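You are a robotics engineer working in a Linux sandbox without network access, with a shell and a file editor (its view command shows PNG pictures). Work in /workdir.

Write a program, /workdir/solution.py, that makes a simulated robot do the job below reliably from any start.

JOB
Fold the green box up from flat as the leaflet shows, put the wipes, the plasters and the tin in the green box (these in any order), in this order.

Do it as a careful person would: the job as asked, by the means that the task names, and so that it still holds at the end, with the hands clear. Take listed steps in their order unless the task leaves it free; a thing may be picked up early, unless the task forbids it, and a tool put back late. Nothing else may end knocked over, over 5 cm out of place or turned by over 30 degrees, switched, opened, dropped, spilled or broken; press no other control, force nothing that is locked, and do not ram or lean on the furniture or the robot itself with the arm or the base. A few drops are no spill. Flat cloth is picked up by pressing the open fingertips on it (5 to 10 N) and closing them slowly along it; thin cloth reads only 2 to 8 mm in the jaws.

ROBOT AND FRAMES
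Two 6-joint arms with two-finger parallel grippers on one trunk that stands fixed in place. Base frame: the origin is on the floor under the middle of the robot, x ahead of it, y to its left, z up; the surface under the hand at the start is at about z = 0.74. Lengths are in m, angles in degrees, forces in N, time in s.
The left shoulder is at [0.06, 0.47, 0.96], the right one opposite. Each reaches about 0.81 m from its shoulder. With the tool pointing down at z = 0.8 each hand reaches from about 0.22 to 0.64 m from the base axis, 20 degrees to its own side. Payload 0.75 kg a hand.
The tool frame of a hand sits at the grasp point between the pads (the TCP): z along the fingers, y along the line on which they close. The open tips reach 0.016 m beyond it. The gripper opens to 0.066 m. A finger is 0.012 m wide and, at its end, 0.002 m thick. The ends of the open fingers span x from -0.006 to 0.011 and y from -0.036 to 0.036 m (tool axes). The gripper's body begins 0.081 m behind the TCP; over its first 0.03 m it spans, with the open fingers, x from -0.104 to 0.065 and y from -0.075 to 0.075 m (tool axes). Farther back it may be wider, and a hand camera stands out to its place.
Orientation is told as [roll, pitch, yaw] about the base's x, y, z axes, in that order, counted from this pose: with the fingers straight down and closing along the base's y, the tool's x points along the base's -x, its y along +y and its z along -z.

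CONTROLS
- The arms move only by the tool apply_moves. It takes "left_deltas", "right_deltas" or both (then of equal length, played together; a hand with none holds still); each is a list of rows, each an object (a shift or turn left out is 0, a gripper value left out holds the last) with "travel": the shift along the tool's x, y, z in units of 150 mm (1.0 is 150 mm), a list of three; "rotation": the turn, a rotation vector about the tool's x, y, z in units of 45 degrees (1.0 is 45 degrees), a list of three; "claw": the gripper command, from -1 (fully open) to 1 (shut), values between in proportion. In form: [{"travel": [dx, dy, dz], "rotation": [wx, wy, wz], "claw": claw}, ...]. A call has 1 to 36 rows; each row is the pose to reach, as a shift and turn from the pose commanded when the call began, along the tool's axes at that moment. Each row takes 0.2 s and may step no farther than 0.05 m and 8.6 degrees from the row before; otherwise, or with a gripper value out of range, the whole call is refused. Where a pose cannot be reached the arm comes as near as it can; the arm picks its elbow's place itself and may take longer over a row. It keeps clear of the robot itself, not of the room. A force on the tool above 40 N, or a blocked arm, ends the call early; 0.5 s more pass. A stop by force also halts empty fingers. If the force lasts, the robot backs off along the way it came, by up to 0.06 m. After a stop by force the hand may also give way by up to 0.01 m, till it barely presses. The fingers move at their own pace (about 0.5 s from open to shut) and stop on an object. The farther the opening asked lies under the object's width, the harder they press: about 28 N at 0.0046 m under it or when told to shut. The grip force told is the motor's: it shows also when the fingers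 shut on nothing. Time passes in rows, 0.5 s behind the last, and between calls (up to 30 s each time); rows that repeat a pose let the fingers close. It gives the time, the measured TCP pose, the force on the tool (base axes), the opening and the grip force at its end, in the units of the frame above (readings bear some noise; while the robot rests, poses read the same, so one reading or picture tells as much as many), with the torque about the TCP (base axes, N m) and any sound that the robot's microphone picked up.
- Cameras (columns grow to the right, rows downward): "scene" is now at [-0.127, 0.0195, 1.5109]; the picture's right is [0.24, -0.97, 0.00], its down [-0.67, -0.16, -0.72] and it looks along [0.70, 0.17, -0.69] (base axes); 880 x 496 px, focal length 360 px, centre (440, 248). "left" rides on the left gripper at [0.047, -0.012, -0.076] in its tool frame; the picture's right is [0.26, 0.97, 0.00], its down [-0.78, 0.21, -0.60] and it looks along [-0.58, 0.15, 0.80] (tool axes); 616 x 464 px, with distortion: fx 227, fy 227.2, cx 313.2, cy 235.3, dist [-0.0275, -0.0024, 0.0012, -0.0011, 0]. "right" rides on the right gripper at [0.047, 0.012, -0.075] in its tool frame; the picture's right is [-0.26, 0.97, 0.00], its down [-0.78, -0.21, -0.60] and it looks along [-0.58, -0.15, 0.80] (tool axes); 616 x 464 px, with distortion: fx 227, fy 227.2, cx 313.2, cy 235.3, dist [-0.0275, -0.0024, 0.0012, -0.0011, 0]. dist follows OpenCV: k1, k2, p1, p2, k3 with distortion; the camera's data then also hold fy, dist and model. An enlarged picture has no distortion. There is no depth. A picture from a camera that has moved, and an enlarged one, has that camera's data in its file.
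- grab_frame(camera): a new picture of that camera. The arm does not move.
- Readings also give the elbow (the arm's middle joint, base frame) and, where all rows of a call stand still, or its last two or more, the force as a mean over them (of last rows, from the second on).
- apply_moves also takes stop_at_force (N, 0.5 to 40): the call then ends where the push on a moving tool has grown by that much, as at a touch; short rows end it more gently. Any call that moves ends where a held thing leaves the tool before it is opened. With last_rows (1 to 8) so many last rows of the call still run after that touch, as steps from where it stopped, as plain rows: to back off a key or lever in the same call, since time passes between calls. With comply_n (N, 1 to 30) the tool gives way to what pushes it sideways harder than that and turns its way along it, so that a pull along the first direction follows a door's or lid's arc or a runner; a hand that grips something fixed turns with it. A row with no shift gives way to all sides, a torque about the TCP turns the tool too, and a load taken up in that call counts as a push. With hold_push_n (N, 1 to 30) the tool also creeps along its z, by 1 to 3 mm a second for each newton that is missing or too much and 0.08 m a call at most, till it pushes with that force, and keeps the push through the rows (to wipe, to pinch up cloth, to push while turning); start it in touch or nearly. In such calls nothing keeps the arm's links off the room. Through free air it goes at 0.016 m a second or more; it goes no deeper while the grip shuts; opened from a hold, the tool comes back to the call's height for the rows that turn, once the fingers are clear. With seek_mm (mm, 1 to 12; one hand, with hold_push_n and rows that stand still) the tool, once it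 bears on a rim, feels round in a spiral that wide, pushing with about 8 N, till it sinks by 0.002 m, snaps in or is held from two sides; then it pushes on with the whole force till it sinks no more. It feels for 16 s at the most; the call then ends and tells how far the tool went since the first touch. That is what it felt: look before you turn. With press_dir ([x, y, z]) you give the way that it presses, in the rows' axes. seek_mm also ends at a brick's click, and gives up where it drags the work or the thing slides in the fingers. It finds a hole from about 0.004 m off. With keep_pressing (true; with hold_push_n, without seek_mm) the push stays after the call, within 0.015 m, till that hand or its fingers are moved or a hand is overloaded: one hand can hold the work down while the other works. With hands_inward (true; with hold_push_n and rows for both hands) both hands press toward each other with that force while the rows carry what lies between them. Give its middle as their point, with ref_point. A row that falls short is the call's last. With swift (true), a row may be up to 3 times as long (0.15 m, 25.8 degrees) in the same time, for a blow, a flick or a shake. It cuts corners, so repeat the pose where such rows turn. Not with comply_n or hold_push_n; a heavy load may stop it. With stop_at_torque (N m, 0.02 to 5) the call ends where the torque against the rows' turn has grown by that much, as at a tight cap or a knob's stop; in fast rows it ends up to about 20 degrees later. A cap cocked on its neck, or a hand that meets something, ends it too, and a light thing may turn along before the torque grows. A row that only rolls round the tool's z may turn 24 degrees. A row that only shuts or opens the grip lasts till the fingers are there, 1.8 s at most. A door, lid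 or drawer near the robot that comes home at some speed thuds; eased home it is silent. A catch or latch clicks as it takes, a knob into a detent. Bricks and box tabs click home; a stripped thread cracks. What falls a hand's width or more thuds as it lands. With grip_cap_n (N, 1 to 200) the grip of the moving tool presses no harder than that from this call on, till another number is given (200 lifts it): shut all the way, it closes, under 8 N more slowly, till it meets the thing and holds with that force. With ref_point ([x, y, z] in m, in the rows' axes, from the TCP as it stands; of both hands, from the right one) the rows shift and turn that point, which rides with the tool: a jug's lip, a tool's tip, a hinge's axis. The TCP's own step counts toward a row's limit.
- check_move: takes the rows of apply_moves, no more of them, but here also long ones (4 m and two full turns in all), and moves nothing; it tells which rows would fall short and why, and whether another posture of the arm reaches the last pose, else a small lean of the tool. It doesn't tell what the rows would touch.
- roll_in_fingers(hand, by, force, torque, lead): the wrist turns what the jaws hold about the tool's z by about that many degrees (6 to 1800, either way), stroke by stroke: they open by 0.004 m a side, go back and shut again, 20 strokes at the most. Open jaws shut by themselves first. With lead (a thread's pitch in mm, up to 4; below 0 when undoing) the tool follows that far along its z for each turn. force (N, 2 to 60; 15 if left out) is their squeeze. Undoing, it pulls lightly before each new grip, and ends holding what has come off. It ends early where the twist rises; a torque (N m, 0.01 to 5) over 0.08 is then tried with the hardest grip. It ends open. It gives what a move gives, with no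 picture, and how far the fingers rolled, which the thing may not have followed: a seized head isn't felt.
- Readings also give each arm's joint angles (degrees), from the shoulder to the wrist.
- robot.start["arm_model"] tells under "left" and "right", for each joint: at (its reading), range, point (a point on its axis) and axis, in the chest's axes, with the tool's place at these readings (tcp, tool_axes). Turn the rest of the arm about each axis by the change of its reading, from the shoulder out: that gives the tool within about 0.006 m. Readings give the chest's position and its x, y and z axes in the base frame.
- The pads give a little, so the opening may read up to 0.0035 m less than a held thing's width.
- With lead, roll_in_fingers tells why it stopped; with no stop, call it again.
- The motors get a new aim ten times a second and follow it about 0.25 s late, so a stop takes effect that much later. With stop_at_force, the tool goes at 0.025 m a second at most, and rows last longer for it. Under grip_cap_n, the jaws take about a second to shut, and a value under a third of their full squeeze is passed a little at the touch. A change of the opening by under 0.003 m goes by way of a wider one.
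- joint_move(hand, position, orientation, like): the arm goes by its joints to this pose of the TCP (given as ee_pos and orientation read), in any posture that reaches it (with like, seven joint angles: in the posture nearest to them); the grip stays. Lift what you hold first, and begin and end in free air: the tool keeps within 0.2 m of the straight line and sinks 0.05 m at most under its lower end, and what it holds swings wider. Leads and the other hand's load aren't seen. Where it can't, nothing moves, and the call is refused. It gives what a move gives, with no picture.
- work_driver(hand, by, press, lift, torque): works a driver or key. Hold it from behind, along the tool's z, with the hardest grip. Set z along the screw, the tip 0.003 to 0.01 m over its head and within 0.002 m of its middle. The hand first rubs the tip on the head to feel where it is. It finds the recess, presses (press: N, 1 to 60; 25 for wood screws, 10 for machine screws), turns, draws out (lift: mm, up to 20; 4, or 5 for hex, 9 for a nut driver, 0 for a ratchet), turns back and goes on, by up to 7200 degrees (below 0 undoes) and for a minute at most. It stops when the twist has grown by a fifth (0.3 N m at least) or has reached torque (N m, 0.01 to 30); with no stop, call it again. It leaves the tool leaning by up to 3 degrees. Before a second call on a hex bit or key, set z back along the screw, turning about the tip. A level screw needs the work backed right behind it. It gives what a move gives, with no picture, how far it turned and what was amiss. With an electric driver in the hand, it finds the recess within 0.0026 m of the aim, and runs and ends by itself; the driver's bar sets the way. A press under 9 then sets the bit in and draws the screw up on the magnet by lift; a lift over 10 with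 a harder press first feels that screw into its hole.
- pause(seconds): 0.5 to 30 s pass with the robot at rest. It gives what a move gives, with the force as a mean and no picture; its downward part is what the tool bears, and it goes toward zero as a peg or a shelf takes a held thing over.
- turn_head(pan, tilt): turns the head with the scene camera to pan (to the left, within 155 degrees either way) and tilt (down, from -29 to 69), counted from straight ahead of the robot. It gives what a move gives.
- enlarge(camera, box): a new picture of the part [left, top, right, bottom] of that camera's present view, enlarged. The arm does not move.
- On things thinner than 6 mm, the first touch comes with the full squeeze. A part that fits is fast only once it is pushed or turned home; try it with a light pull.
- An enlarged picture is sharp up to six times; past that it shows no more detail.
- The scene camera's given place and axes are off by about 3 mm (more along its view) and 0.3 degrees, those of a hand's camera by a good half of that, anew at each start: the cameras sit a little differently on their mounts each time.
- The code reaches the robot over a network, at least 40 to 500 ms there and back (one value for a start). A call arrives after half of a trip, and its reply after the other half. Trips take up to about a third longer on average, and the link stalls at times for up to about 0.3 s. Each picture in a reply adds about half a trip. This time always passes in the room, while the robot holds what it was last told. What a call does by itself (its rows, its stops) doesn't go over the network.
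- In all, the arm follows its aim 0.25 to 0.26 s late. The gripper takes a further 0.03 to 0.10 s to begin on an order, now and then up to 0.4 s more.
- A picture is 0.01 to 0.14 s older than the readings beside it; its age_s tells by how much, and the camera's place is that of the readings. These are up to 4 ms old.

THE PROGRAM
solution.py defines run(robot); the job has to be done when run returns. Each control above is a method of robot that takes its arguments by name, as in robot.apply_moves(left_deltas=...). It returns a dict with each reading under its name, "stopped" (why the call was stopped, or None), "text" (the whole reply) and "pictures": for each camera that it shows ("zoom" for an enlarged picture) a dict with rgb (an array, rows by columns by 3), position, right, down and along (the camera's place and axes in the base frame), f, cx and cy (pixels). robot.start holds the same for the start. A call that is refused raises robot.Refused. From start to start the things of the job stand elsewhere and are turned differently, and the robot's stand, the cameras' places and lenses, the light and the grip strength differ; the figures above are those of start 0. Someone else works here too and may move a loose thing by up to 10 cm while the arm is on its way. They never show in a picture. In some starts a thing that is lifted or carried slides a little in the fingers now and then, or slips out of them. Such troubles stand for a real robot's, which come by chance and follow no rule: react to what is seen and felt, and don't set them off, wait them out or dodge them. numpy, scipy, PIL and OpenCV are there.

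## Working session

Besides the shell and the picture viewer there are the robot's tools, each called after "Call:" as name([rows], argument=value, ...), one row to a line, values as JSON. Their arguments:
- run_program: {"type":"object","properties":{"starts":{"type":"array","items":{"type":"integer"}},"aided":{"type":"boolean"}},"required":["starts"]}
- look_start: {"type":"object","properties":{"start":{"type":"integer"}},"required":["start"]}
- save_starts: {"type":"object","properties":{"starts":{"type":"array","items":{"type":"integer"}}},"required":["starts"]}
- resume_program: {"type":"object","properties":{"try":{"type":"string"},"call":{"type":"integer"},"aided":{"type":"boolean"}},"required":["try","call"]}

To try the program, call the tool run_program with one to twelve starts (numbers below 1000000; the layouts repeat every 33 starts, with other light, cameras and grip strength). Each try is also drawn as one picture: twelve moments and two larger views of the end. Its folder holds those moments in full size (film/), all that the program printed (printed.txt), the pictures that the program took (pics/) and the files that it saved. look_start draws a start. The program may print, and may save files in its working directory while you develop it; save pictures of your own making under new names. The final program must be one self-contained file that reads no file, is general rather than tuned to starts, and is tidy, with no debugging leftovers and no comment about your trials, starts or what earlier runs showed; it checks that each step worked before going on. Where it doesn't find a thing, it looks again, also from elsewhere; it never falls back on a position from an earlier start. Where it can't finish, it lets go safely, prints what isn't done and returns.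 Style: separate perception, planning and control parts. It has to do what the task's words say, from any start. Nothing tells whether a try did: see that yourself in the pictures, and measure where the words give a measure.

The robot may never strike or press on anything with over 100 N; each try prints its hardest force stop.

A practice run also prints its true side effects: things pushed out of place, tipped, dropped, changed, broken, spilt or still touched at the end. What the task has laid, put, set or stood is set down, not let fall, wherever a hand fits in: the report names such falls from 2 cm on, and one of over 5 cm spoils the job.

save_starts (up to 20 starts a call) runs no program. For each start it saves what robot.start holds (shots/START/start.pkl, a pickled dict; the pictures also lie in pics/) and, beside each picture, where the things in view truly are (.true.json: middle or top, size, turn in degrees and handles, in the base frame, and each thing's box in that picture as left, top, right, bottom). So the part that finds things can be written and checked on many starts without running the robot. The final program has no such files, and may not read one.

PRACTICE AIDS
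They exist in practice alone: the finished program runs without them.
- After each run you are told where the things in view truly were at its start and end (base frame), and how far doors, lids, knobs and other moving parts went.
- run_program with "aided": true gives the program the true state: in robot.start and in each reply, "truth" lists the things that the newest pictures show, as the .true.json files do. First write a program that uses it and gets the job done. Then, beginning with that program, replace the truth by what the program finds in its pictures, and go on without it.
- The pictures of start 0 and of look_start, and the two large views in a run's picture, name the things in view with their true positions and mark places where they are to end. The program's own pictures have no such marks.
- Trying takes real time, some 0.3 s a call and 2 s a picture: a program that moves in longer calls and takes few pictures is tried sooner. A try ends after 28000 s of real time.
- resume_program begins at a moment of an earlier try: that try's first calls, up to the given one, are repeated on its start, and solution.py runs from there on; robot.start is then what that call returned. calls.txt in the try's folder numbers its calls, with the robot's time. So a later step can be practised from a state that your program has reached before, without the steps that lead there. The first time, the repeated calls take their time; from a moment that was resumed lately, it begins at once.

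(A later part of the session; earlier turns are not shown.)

View /workdir/v/a.png

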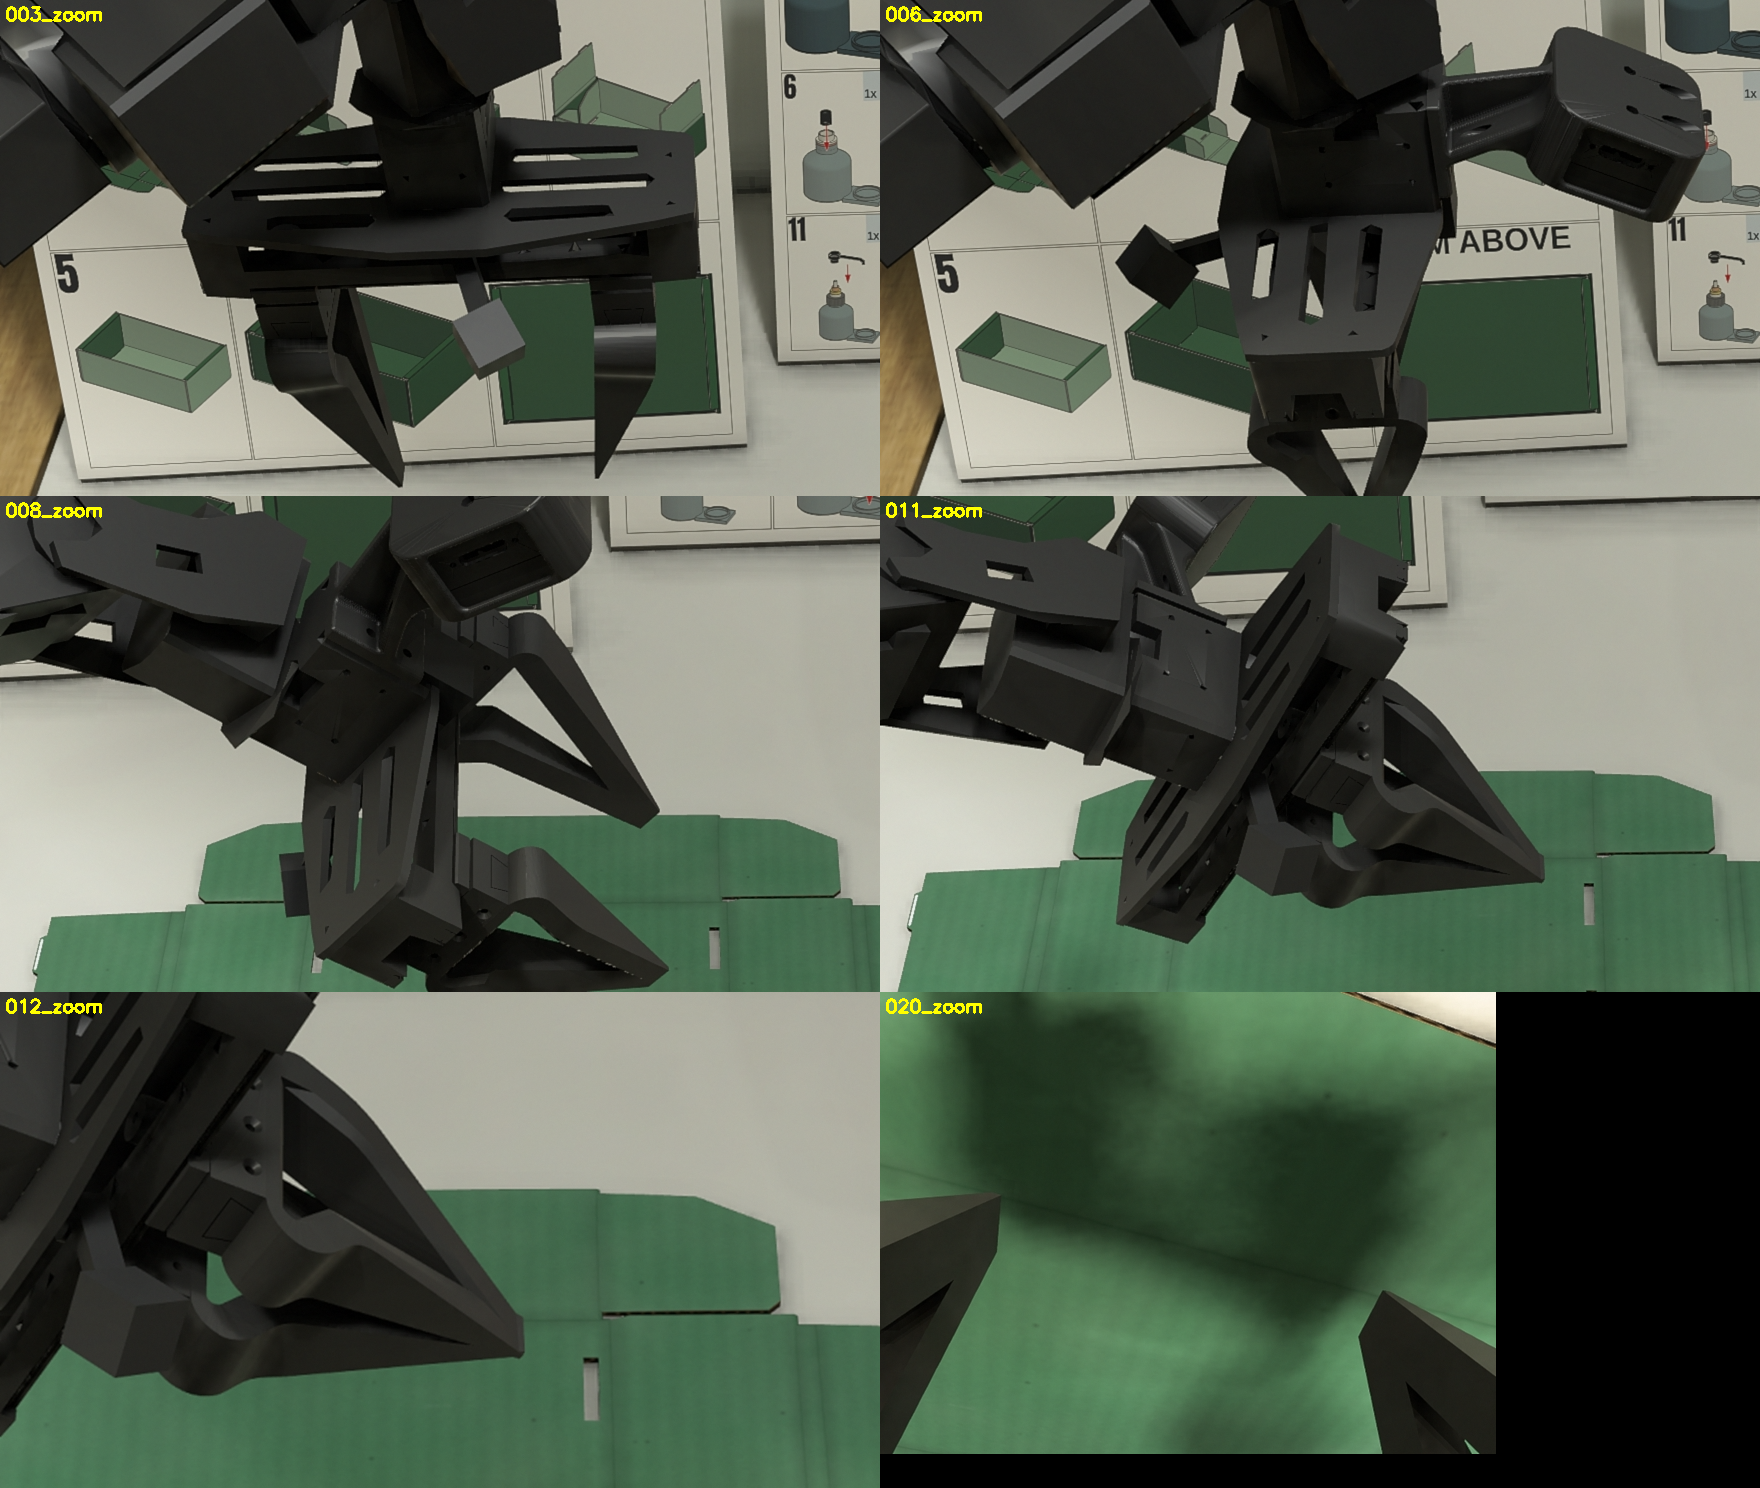

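View /workdir/v/b.png

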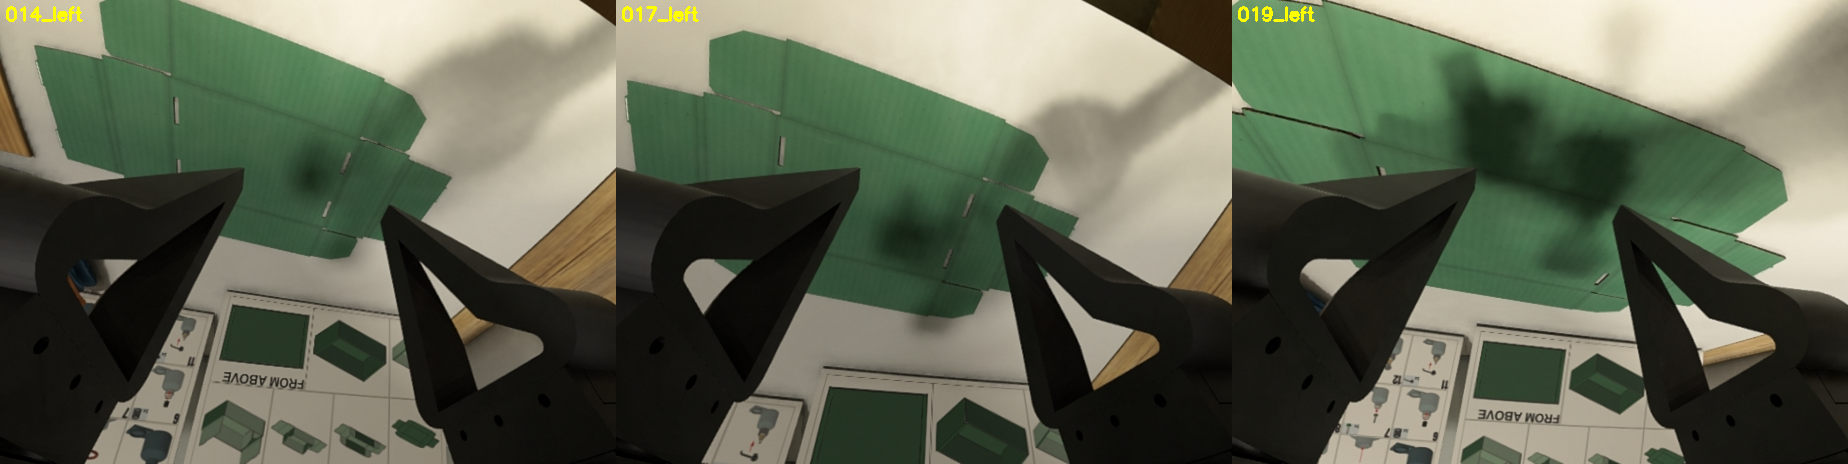

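```bash
cd /workdir; cat > rect.py <<'E'
import json,cv2,numpy as np
im=cv2.imread('runs/003_start6/pics/009_zoom.png'); c=json.load(open('runs/003_start6/pics/009_zoom.json'))
s=4.0
X,Y=np.meshgrid(np.arange(-235,235,1/s),np.arange(135,-135,-1/s))
a=np.radians(-92.3); cx,cy=0.510,0.050
P=np.stack([cx+(np.cos(a)*X-np.sin(a)*Y)/1000,cy+(np.sin(a)*X+np.cos(a)*Y)/1000,0*X+0.7428],-1)-c['position']
z=P@c['along']; u=c['cx']+c['f']*(P@c['right'])/z-0.5; v=c['cy']+c['f']*(P@c['down'])/z-0.5
o=cv2.remap(im,u.astype('f4'),v.astype('f4'),cv2.INTER_CUBIC)
o=np.clip(o.astype(float)*1.5,0,255).astype('u1')
for x in range(-220,221,20):
    for y in range(-120,121,20):
        cv2.circle(o,(int((x+235)*s),int((135-y)*s)),2,(0,0,255) if x%100 or y%100 else (255,0,0),-1)
cv2.imwrite('v/a.png',o)
E
python3 rect.py
```

```text
(no output)
```

View /workdir/v/a.png

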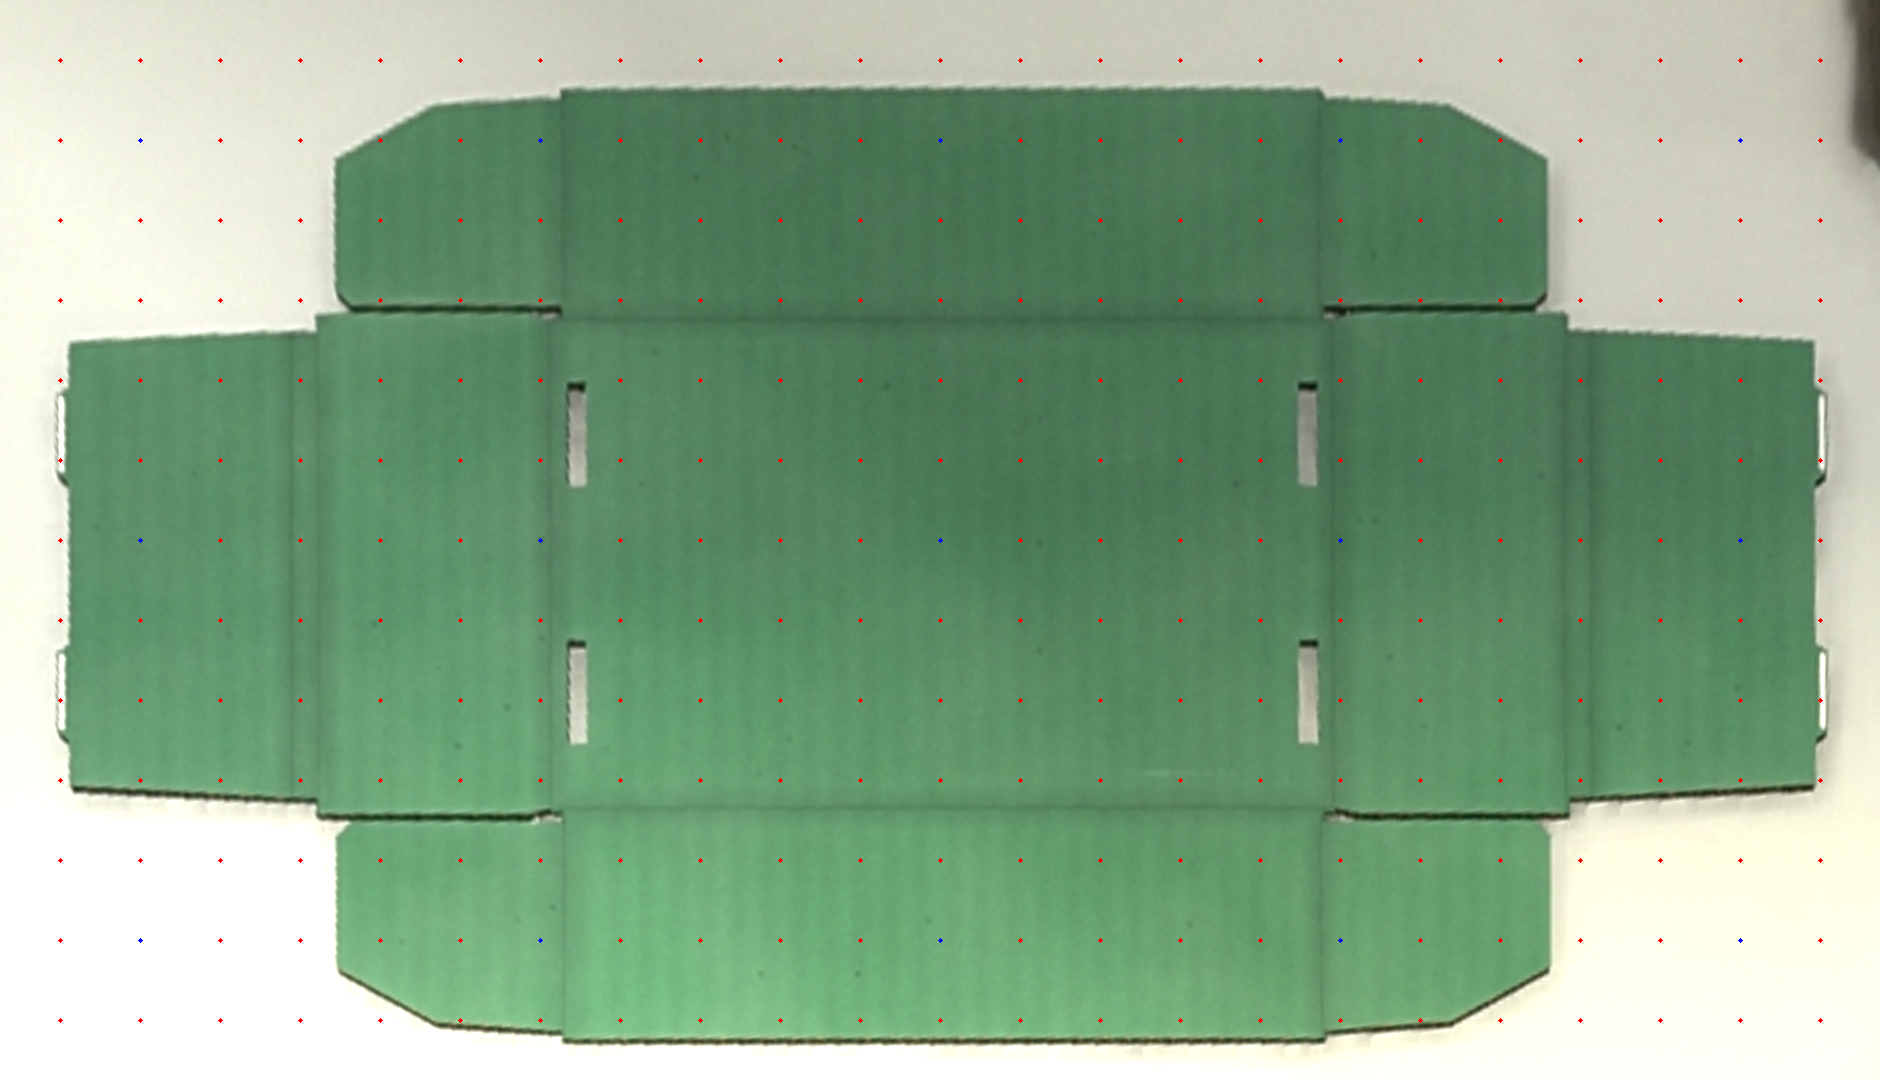

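```bash
cd /workdir
cat > kin.py <<'E'
import numpy as np
from scipy.spatial.transform import Rotation as Rot
R_DOWN=np.diag([-1.,1,-1])
SHOULDER={'left':np.array([0.06,0.47,0.96]),'right':np.array([0.06,-0.47,0.96])}
UPPER,UPPER_BEND,FORE,HAND=0.3059,np.radians(11.31),0.3,0.2
def rot(axis,deg):
    a=np.asarray(axis,float); return Rot.from_rotvec(a/np.linalg.norm(a)*np.radians(deg)).as_matrix()
X,Y,Z=np.eye(3)
def rpy(r,p,y): return Rot.from_euler('xyz',[r,p,y],degrees=True).as_matrix()@R_DOWN
def torpy(R): return Rot.from_matrix(R@R_DOWN).as_euler('xyz',degrees=True)
def fk(h,q):
    s=-1 if h=='left' else 1
    R=rot(Z,s*q[0])@rot(Y,q[1]); p=SHOULDER[h]+R@[0.06,0,0.3]
    R=R@rot(Y,q[3]-90); p=p+R@[FORE,0,0]
    R=R@rot(X,s*q[4])@rot(Y,q[5])@rot(X,s*q[6]); p=p+R@[HAND,0,0]
    return p,R@np.array([[0,0,1],[0,1,0],[-1,0,0.]])
def ik(h,p,R):
    """joint angles (elbow up, wrist pitch positive) or None"""
    s=-1 if h=='left' else 1
    w=p-HAND*R[:,2]-SHOULDER[h]; r=np.hypot(w[0],w[1]); d=np.hypot(r,w[2])
    if d>UPPER+FORE: return None
    yaw=np.degrees(np.arctan2(w[1],w[0]))
    e=np.arctan2(w[2],r)+np.arccos((UPPER**2+d*d-FORE**2)/(2*UPPER*d))
    f=np.degrees(np.arctan2(w[2]-UPPER*np.sin(e),r-UPPER*np.cos(e)))
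    q2=90-np.degrees(UPPER_BEND+e); q4=90-q2-f
    W=(rot(Z,yaw)@rot(Y,-f)).T@R@np.array([[0,0,1],[0,1,0],[-1,0,0.]]).T
    a,b,c=Rot.from_matrix(W).as_euler('XYX',degrees=True)
    return np.array([s*yaw,q2,0,q4,s*a,b,s*c])
if __name__=='__main__':
    import pickle
    np.set_printoptions(precision=4,suppress=True,linewidth=200)
    for i in (0,3,7,31):
        s=pickle.load(open(f'shots/{i}/start.pkl','rb'))
        for h in('left','right'):
            q=s['arm_model'][h]['at']; p,R=fk(h,q)
            print(h,p-s[h+'_ee_pos'],torpy(R)-s[h+'_orientation'],ik(h,p,R)-q)
E
python3 kin.py
cat > vis.py <<'E'
import numpy as np, cv2
from scipy.spatial.transform import Rotation as Rot
from kin import rot,X,Y,Z
CARD=0.0028
class Camera:
    def __init__(s,pic):
        s.rgb=pic['rgb']; s.p=np.array(pic['position'],float)
        s.R=Rot.from_matrix(np.array([pic['right'],pic['down'],pic['along']]).T).as_matrix()
        s.f=np.array([pic['f'],pic.get('fy',pic['f'])]); s.c=np.array([pic['cx'],pic['cy']])-0.5
        s.k=np.array(pic.get('dist',np.zeros(5)),float)
        im=s.rgb.astype(np.float32); s.lum=im.mean(2)
        b=cv2.GaussianBlur(im,(0,0),0.8)
        g=(b[...,1]-np.maximum(b[...,0],0.5*(b[...,0]+b[...,2])))/(b.sum(2)+20)
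        s.green=((g>0.075)&(b[...,1]>b[...,2])).astype(np.float32)
    def pix(s,Q):
        z=np.maximum(Q[...,2],0.01); x=Q[...,0]/z; y=Q[...,1]/z
        r2=np.minimum(x*x+y*y,4.0); k=s.k; g=1+k[0]*r2+k[1]*r2*r2
        return np.stack([x*g+2*k[2]*x*y+k[3]*(r2+2*x*x),y*g+k[2]*(r2+2*y*y)+2*k[3]*x*y],-1)*s.f+s.c
    def project(s,P): return s.pix((P-s.p)@s.R)
    def rays(s,uv):
        K=np.array([[s.f[0],0,s.c[0]],[0,s.f[1],s.c[1]],[0,0,1]])
        xy=cv2.undistortPointsIter(np.array(uv,float).reshape(-1,1,2),K,s.k,None,None,(3,30,1e-9))[:,0]
        return np.c_[xy,np.ones(len(xy))]@s.R.T
    def on_plane(s,uv,z):
        d=s.rays(uv); return s.p+d*((z-s.p[2])/d[:,2:])
def _panels():
    P={'base':dict(parent=None,poly=[(98.3,-61.5),(98.3,61.5),(-98.3,61.5),(-98.3,-61.5)])}
    for sy,n in((-1,'F'),(1,'B')):
        P[n]=dict(parent='base',pivot=(0,61.5*sy),axis=(sy,0,0),poly=[(95,61.5*sy),(95,119.5*sy),(-95,119.5*sy),(-95,61.5*sy)])
        for sx,m in((-1,'L'),(1,'R')):
            P[m+n]=dict(parent=n,pivot=(95*sx,0),axis=(0,-sx,0),poly=[(x*sx,y*sy) for x,y in[(95,64),(149,65),(152,67.6),(152,102.2),(127,115.5),(95,117.3)]])
    for sx,m in((-1,'L'),(1,'R')):
        for n,par,x0,x1,y0,y1 in(('o','base',98.3,156.3,63,63),('t',m+'o',156.3,163.2,59,58.7),('i',m+'t',163.2,219.2,58.7,56.3)):
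            P[m+n]=dict(parent=par,pivot=(x0*sx,0),axis=(0,-sx,0),poly=[(x0*sx,-y0),(x1*sx,-y1),(x1*sx,y1),(x0*sx,y0)])
    for n,p in P.items():
        poly=np.array(p['poly'])/1000
        if np.sum(poly[:,0]*np.roll(poly[:,1],-1)-poly[:,1]*np.roll(poly[:,0],-1))<0: poly=poly[::-1]
        pts=[];tan=[]
        for a,b in zip(poly,np.roll(poly,-1,0)):
            L=np.linalg.norm(b-a); k=max(1,int(L/0.006))
            for i in range(k): pts.append(a+(b-a)*(i+.5)/k); tan.append((b-a)/L)
        pad=lambda a:np.c_[np.array(a),np.zeros(len(a))]
        p['poly'],p['pts'],p['tan']=pad(poly),pad(pts),pad(tan)
        if p['parent']: p['pivot']=np.r_[p['pivot'],0]/1000
    return P
PANELS=_panels(); HINGES=[n for n in PANELS if n!='base']
class Box:
    def __init__(s,p,R,ang=None):
        s.p=np.array(p,float); s.R=R; s.ang={n:0. for n in HINGES}; s.ang.update(ang or {})
    def copy(s): return Box(s.p,s.R,s.ang)
    def frames(s):
        F={'base':(s.p,s.R)}
        for n in HINGES:
            d=PANELS[n]; p,R=F[d['parent']]; H=rot(d['axis'],s.ang[n])
            F[n]=(p+R@(d['pivot']-H@d['pivot']),R@H)
        return F
    def yaw(s): return np.degrees(np.arctan2(s.R[1,0],s.R[0,0]))
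def silhouette(box,cam):
    mask=np.zeros(cam.lum.shape,np.uint8)
    for n,(p,R) in box.frames().items():
        W=PANELS[n]['pts']; W=np.r_[W,PANELS[n]['poly']]@R.T+p
        Q=(np.r_[W+R[:,2]*CARD/2,W-R[:,2]*CARD/2]-cam.p)@cam.R
        Q=Q[(Q[:,2]>0.015)&(np.hypot(Q[:,0],Q[:,1])<2.4*Q[:,2])]
        if len(Q)>2: cv2.fillConvexPoly(mask,cv2.convexHull(np.round(cam.pix(Q)*8).astype(np.int32)),1,cv2.LINE_8,3)
    return mask
def sample(im,uv): return cv2.remap(im,uv[...,0].astype('f4'),uv[...,1].astype('f4'),cv2.INTER_LINEAR)
def outline(box,cam):
    """points of the model on its silhouette: panel, local point, pixel, outward normal"""
    mask=silhouette(box,cam).astype('f4'); H,W=mask.shape; out=[]
    for k,(n,(p,R)) in enumerate(box.frames().items()):
        L,T=PANELS[n]['pts'],PANELS[n]['tan']
        P=L@R.T+p; uv=cam.project(P); t=cam.project(P+T@R.T*1e-3)-uv
        nr=np.c_[t[:,1],-t[:,0]]/(np.linalg.norm(t,axis=1,keepdims=True)+1e-9)
        nr*=np.where(((cam.project(P+np.cross(T,Z)@R.T*1e-3)-uv)*nr).sum(1)<0,-1,1)[:,None]
        side=np.where(((cam.project(P+R[:,2]*1e-3)-uv)*nr).sum(1)<0,-1,1)
        L=L+np.outer(side,Z)*CARD/2; P=L@R.T+p; uv=cam.project(P); Q=(P-cam.p)@cam.R
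        ok=(Q[:,2]>0.02)&(np.hypot(Q[:,0],Q[:,1])<1.8*Q[:,2])&(uv[:,0]>3)&(uv[:,0]<W-4)&(uv[:,1]>3)&(uv[:,1]<H-4)
        ok&=sample(mask,uv[:,None]+nr[:,None]*np.array([2.,3.5,6])[:,None]).max(1)<0.3
        out.append(np.c_[np.full(len(L),k),L,uv,nr][ok])
    o=np.concatenate(out); return o[:,0].astype(int),o[:,1:4],o[:,4:6],o[:,6:8]
def find_edges(cam,uv,nr,reach):
    """offset along the normal of the nearest step from green card to a lighter ground"""
    m=5; s=np.arange(-reach-m,reach+m+1); S=uv[:,None]+nr[:,None]*s[:,None]
    G=sample(cam.green,S); L=sample(cam.lum,S); H,W=cam.lum.shape
    inside=(S[...,0]>0)&(S[...,0]<W-1)&(S[...,1]>0)&(S[...,1]<H-1)
    n=len(s); w=lambda A,k:A[:,m+k:n-m+k]
    step=w(L,1)-w(L,-1); peak=(step>=w(L,2)-w(L,0))&(step>w(L,0)-w(L,-2))
    ok=peak&(step>8)&(np.maximum.reduce([w(G,-2),w(G,-3),w(G,-5)])>0.5)&(w(G,2)+w(G,3)+w(G,4)<0.5)&w(inside,4)&w(inside,-4)&(w(L,3)>1.25*w(L,-3))
    cost=np.where(ok,np.abs(s[m:-m]),1e3); j=cost.argmin(1); i=np.arange(len(uv))
    a,b,c=(w(L,0)-w(L,-2))[i,j],step[i,j],(w(L,2)-w(L,0))[i,j]
    return s[m:-m][j]+np.clip(0.5*(a-c)/np.minimum(a-2*b+c,-1e-3),-1,1),cost[i,j]<1e3
def place(box,idx,L):
    F=list(box.frames().values()); p=np.array([f[0] for f in F]); R=np.array([f[1] for f in F])
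    return p[idx]+np.einsum('nij,nj->ni',R[idx],L)
def fit_camera(cam,box,about,reaches=(40,40,25,25,12,8,4,3,3),sig=(0.015,5)):
    """moves cam so that the box fits; returns inliers, rms"""
    p0,R0=cam.p.copy(),cam.R.copy(); x=np.zeros(6); S=np.r_[[sig[0]]*3,[np.radians(sig[1])]*3]
    def setx(x):
        D=Rot.from_rotvec(x[3:]).as_matrix(); cam.p=about+x[:3]+D@(p0-about); cam.R=D@R0
    for reach in reaches:
        idx,L,uv,nr=outline(box,cam)
        if len(idx)<10: return x,0,9
        d,ok=find_edges(cam,uv,nr,reach); P=place(box,idx[ok],L[ok]); q=(uv+nr*d[:,None])[ok]; nr=nr[ok]
        def res(x): setx(x); return ((cam.project(P)-q)*nr).sum(1)
        for it in range(4):
            r=res(x); J=np.stack([(res(x+e*1e-5)-r)/1e-5 for e in np.eye(6)],1)
            sc=max(0.5,reach/5); w=1/(1+(r/sc)**2)/sc**2
            x=x-np.linalg.solve(J.T@(J*w[:,None])+np.diag(1/S**2),J.T@(w*r)+x/S**2)
        r=res(x)
    return x,int((np.abs(r)<1.5).sum()),float(np.sqrt(np.mean(np.minimum(r,2)**2)))
def draw(cam,box,scale=1):
    im=cv2.resize(cam.rgb[...,::-1],None,fx=scale,fy=scale); im=np.ascontiguousarray(im)
    idx,L,uv,nr=outline(box,cam); d,ok=find_edges(cam,uv,nr,3)
    for u,o in zip(uv,ok): cv2.circle(im,tuple(np.round((u+.5)*scale-.5).astype(int)),1,(255,0,255) if o else (0,0,255),-1)
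    return im
E
cat > lib.py <<'E'
import numpy as np, time, pickle
from scipy.spatial.transform import Rotation as Rot
from kin import *
np.set_printoptions(precision=4,suppress=True,linewidth=200)
class Rig:
    def __init__(s,robot):
        s.robot=robot; s.o=robot.start; s.cmd={h:s.pose(h) for h in('left','right')}
    def pose(s,h): return np.array(s.o[h+'_ee_pos']),rpy(*s.o[h+'_orientation'])
    def path(s,h,way,step=0.03,turn=7,quiet=False,**kw):
        """way: list of (p,R,claw)"""
        P=[]; p0,Rc=s.cmd[h]
        for p,R,claw in way:
            p=np.array(p,float); w=Rot.from_matrix(Rc.T@R).as_rotvec()
            n=int(max(1,np.ceil(np.linalg.norm(p-p0)/step),np.ceil(np.degrees(np.linalg.norm(w))/turn)))
            P+=[(p0+(p-p0)*(i+1)/n,Rc@Rot.from_rotvec(w*(i+1)/n).as_matrix(),claw) for i in range(n)]
            p0,Rc=p,R
        for k in range(0,len(P),36):
            p0,Rc=s.cmd[h]; rows=[]
            for p,R,claw in P[k:k+36]:
                r={'travel':list(Rc.T@(p-p0)/0.15),'rotation':list(Rot.from_matrix(Rc.T@R).as_rotvec(degrees=True)/45)}
                if claw is not None: r['claw']=claw
                rows.append(r)
            s.o=s.robot.apply_moves(**{h+'_deltas':rows},**kw); s.cmd[h]=(p,R)
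            if not quiet: s.show(h)
            if s.o['stopped'] or any('reach' in k for k in s.o): s.cmd[h]=s.pose(h); break
        return s.o
    def go(s,h,p,R=None,claw=None,**kw): return s.path(h,[(p,s.cmd[h][1] if R is None else R,claw)],**kw)
    def show(s,h):
        o=s.o; p,R=s.pose(h)
        extra=[(k,v) for k,v in o.items() if not k.startswith(('left_','right_','chest','head','left joints','right joints')) and k not in('text','time','stopped','truth','pictures')]
        print('t',o['time'],h[0],'at',p,'d',np.round((p-s.cmd[h][0])*1000,1),np.round(Rot.from_matrix(R@s.cmd[h][1].T).as_rotvec(degrees=True),1),'F',o[h+'_wrist_force'],'w',o[h+'_gripper_width'],o[h+'_grip_force'],o['stopped'] or '',extra or '')
    def zoom(s,pt,half):
        c=s.robot.start['pictures']['scene'] if not hasattr(s,'scene') else s.scene; d=np.array(pt)-c['position']
        u=c['cx']+c['f']*d@c['right']/(d@c['along']); v=c['cy']+c['f']*d@c['down']/(d@c['along'])
        return s.robot.enlarge(camera='scene',box=[int(u-half*1.77),int(v-half),int(u+half*1.77),int(v+half)])
E
cat > solution.py <<'E'
import os,sys
sys.path.insert(0,"/workdir")
from lib import *
def run(robot):
    g=Rig(robot); rng=np.random.default_rng(1); log=[]
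    b=[t for t in robot.start['truth'] if t['name']=='green box'][0]; c=np.array(b['centre'])
    g.go('right',[0.3,-0.4,1.0],rpy(0,0,0))
    for h,n in(('left',24),):
        sh=SHOULDER[h]; k=0
        while k<n:
            p=c+[rng.uniform(-.1,.1),rng.uniform(-.15,.15),rng.uniform(.07,.2)]
            if p[0]<0.3: continue
            az=np.degrees(np.arctan2(p[1]-sh[1],p[0]-sh[0]))
            R=rot(Z,az)@rot(X,rng.uniform(-25,25))@rot(Y,rng.uniform(-40,10))@rot(Z,rng.uniform(-90,90))@R_DOWN
            q=ik(h,p,R)
            if q is None or q[1]>62 or q[5]>118 or q[5]<25 or abs(q[6])>150: continue
            k+=1; g.go(h,p,R,quiet=True); o=robot.grab_frame(camera=h)
            log.append((h,{k:v for k,v in g.o.items() if k not in('truth','pictures')},o['pictures'][h],g.cmd[h]))
    pickle.dump((b,log),open('log.pkl','wb'))
E
```

```text
left [ 0.0002 -0.     -0.0001] [-0.0418  0.0835 -0.0842] [-0.      0.0001  0.     -0.008  -0.      0.0079 -0.    ]Traceback (most recent call last):
  File "/workdir/kin.py", line 36, in <module>
    print(h,p-s[h+'_ee_pos'],torpy(R)-s[h+'_orientation'],ik(h,p,R)-q)
                                                          ~~~~~~~~~^~
TypeError: unsupported operand type(s) for -: 'NoneType' and 'list'
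```

Call:
run_program(starts=[15,9], aided=true)

```text
start 15: the program ran to its end; ended at 67 s after 49 calls; force stops 0; side effects: none; picture: runs/006_start15/film.png
truly, at the start (base frame, m): green box middle [0.458, 0.102, 0.741], turned -83.0 degrees; wipes middle [0.41, -0.241, 0.762], turned -96.0 degrees; green box inside top [0.461, 0.103, 0.743], turned -83.0 degrees; plasters middle [0.49, -0.244, 0.759], turned -92.0 degrees; tin middle [0.57, -0.248, 0.761], turned -92.0 degrees; green box front wall middle [0.368, 0.091, 0.741], turned to 0.0 degrees (shut 90.0, open 0.0); green box right front ear middle [0.385, -0.031, 0.741], turned to 0.0 degrees (shut 90.0, open 0.0); green box right outer wall middle [0.474, -0.024, 0.741], turned to 0.0 degrees (shut 90.0, open 0.0); small bamboo board middle [0.495, -0.245, 0.743], turned -92.0 degrees; green box left front ear middle [0.353, 0.212, 0.741], turned to 0.0 degrees (shut 90.0, open 0.0); green box right wall top middle [0.478, -0.056, 0.741], turned to 0.0 degrees (shut 90.0, open 0.0); green box right inner wall middle [0.482, -0.088, 0.741], turned to 0.0 degrees (shut 90.0, open 0.0); green box left outer wall middle [0.441, 0.229, 0.741], turned to 0.0 degrees (shut 90.0, open 0.0); green box back wall middle [0.547, 0.114, 0.741], turned to 0.0 degrees (shut 90.0, open 0.0); green box right back ear middle [0.562, -0.008, 0.741], turned to 0.0 degrees (shut 90.0, open 0.0); green box left wall top middle [0.437, 0.261, 0.741], turned to 0.0 degrees (shut 90.0, open 0.0)
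truly, at the end (base frame, m): green box middle [0.458, 0.102, 0.741], turned -83.0 degrees; wipes middle [0.41, -0.241, 0.762], turned -96.0 degrees; green box inside top [0.461, 0.103, 0.743], turned -83.0 degrees; plasters middle [0.49, -0.244, 0.759], turned -92.0 degrees; tin middle [0.57, -0.248, 0.761], turned -92.0 degrees; green box right front ear middle [0.385, -0.031, 0.741], turned to 0.0 degrees (shut 90.0, open 0.0); green box front wall middle [0.368, 0.091, 0.741], turned to 0.0 degrees (shut 90.0, open 0.0); green box right outer wall middle [0.474, -0.024, 0.741], turned to 0.0 degrees (shut 90.0, open 0.0); green box right wall top middle [0.478, -0.056, 0.741], turned to 0.0 degrees (shut 90.0, open 0.0); green box right inner wall middle [0.482, -0.088, 0.741], turned to 0.0 degrees (shut 90.0, open 0.0); green box right back ear middle [0.562, -0.008, 0.741], turned to 0.0 degrees (shut 90.0, open 0.0); green box back wall middle [0.547, 0.114, 0.741], turned to 0.0 degrees (shut 90.0, open 0.0); green box left front ear middle [0.353, 0.212, 0.741], turned to 0.0 degrees (shut 90.0, open 0.0); green box left outer wall middle [0.441, 0.229, 0.741], turned to 0.0 degrees (shut 90.0, open 0.0); green box left wall top middle [0.437, 0.261, 0.741], turned to 0.0 degrees (shut 90.0, open 0.0); green box left back ear middle [0.53, 0.235, 0.741], turned to 0.0 degrees (shut 90.0, open 0.0)
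truly, parts that move: green box front wall turns from 90 (shut) to 0 (open) degrees: 0 at the start, 0 to 0 on the way, 0 at the end; green box right front ear turns from 90 (shut) to 0 (open) degrees: 0 at the start, 0 to 0 on the way, 0 at the end; green box right outer wall turns from 90 (shut) to 0 (open) degrees: 0 at the start, 0 to 0 on the way, 0 at the end; green box left front ear turns from 90 (shut) to 0 (open) degrees: 0 at the start, 0 to 0 on the way, 0 at the end; green box right wall top turns from 90 (shut) to 0 (open) degrees: 0 at the start, 0 to 0 on the way, 0 at the end; green box right inner wall turns from 90 (shut) to 0 (open) degrees: 0 at the start, 0 to 0 on the way, 0 at the end; green box left outer wall turns from 90 (shut) to 0 (open) degrees: 0 at the start, 0 to 0 on the way, 0 at the end; green box back wall turns from 90 (shut) to 0 (open) degrees: 0 at the start, 0 to 0 on the way, 0 at the end
t 1.8 r at [ 0.3017 -0.3986  1.0008] d [1.7 1.4 0.8] [ 0.1 -0.1  0. ] F [2.6, 0.6, 0.2] w 0.0657 0.0

start 9: the program ran to its end; ended at 72 s after 49 calls; force stops 0; side effects: none; picture: runs/006_start9/film.png
truly, at the start (base frame, m): green box middle [0.352, 0.179, 0.741], turned -60.0 degrees; wipes middle [0.447, -0.154, 0.762], turned -46.0 degrees; green box inside top [0.356, 0.181, 0.743], turned -60.0 degrees; plasters middle [0.501, -0.095, 0.759], turned -42.0 degrees; tin middle [0.555, -0.036, 0.761], turned -42.0 degrees; green box front wall middle [0.273, 0.134, 0.741], turned to 0.0 degrees (shut 90.0, open 0.0); green box right front ear middle [0.335, 0.028, 0.741], turned to 0.0 degrees (shut 90.0, open 0.0); green box left outer wall middle [0.289, 0.289, 0.741], turned to 0.0 degrees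 (shut 90.0, open 0.0); green box left front ear middle [0.214, 0.24, 0.741], turned to 0.0 degrees (shut 90.0, open 0.0); green box right inner wall middle [0.447, 0.012, 0.741], turned to 0.0 degrees (shut 90.0, open 0.0); green box back wall middle [0.431, 0.224, 0.741], turned to 0.0 degrees (shut 90.0, open 0.0); small bamboo board middle [0.504, -0.091, 0.743], turned -42.0 degrees; green box left wall top middle [0.273, 0.317, 0.741], turned to 0.0 degrees (shut 90.0, open 0.0); green box right wall top middle [0.431, 0.04, 0.741], turned to 0.0 degrees (shut 90.0, open 0.0); green box right outer wall middle [0.415, 0.068, 0.741], turned to 0.0 degrees (shut 90.0, open 0.0); green box left back ear middle [0.369, 0.329, 0.741], turned to 0.0 degrees (shut 90.0, open 0.0)
truly, at the end (base frame, m): green box middle [0.352, 0.179, 0.741], turned -60.0 degrees; wipes middle [0.447, -0.154, 0.762], turned -46.0 degrees; green box inside top [0.356, 0.181, 0.743], turned -60.0 degrees; plasters middle [0.501, -0.095, 0.759], turned -42.0 degrees; tin middle [0.555, -0.036, 0.761], turned -42.0 degrees; green box left outer wall middle [0.289, 0.289, 0.741], turned to 0.0 degrees (shut 90.0, open 0.0); green box front wall middle [0.273, 0.134, 0.741], turned to 0.0 degrees (shut 90.0, open 0.0); green box back wall middle [0.431, 0.224, 0.741], turned to 0.0 degrees (shut 90.0, open 0.0); green box left wall top middle [0.273, 0.317, 0.741], turned to 0.0 degrees (shut 90.0, open 0.0); green box left front ear middle [0.214, 0.24, 0.741], turned to 0.0 degrees (shut 90.0, open 0.0); green box left back ear middle [0.369, 0.329, 0.741], turned to 0.0 degrees (shut 90.0, open 0.0); green box left inner wall middle [0.257, 0.345, 0.741], turned to 0.0 degrees (shut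 90.0, open 0.0); green box right outer wall middle [0.415, 0.068, 0.741], turned to 0.0 degrees (shut 90.0, open 0.0); green box right front ear middle [0.335, 0.028, 0.741], turned to 0.0 degrees (shut 90.0, open 0.0); green box right back ear middle [0.49, 0.117, 0.741], turned to 0.0 degrees (shut 90.0, open 0.0); green box right wall top middle [0.431, 0.04, 0.741], turned to 0.0 degrees (shut 90.0, open 0.0)
truly, parts that move: green box front wall turns from 90 (shut) to 0 (open) degrees: 0 at the start, 0 to 0 on the way, 0 at the end; green box right front ear turns from 90 (shut) to 0 (open) degrees: 0 at the start, 0 to 0 on the way, 0 at the end; green box left outer wall turns from 90 (shut) to 0 (open) degrees: 0 at the start, 0 to 0 on the way, 0 at the end; green box left front ear turns from 90 (shut) to 0 (open) degrees: 0 at the start, 0 to 0 on the way, 0 at the end; green box right inner wall turns from 90 (shut) to 0 (open) degrees: 0 at the start, 0 to 0 on the way, 0 at the end; green box back wall turns from 90 (shut) to 0 (open) degrees: 0 at the start, 0 to 0 on the way, 0 at the end; green box left wall top turns from 90 (shut) to 0 (open) degrees: 0 at the start, 0 to 0 on the way, 0 at the end; green box right wall top turns from 90 (shut) to 0 (open) degrees: 0 at the start, 0 to 0 on the way, 0 at the end
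t 2.7 r at [ 0.299  -0.3982  0.9993] d [-1.   1.8 -0.7] [ 0.6  0.2 -0.1] F [2.4, 0.9, 1.4] w 0.0661 0.0
```

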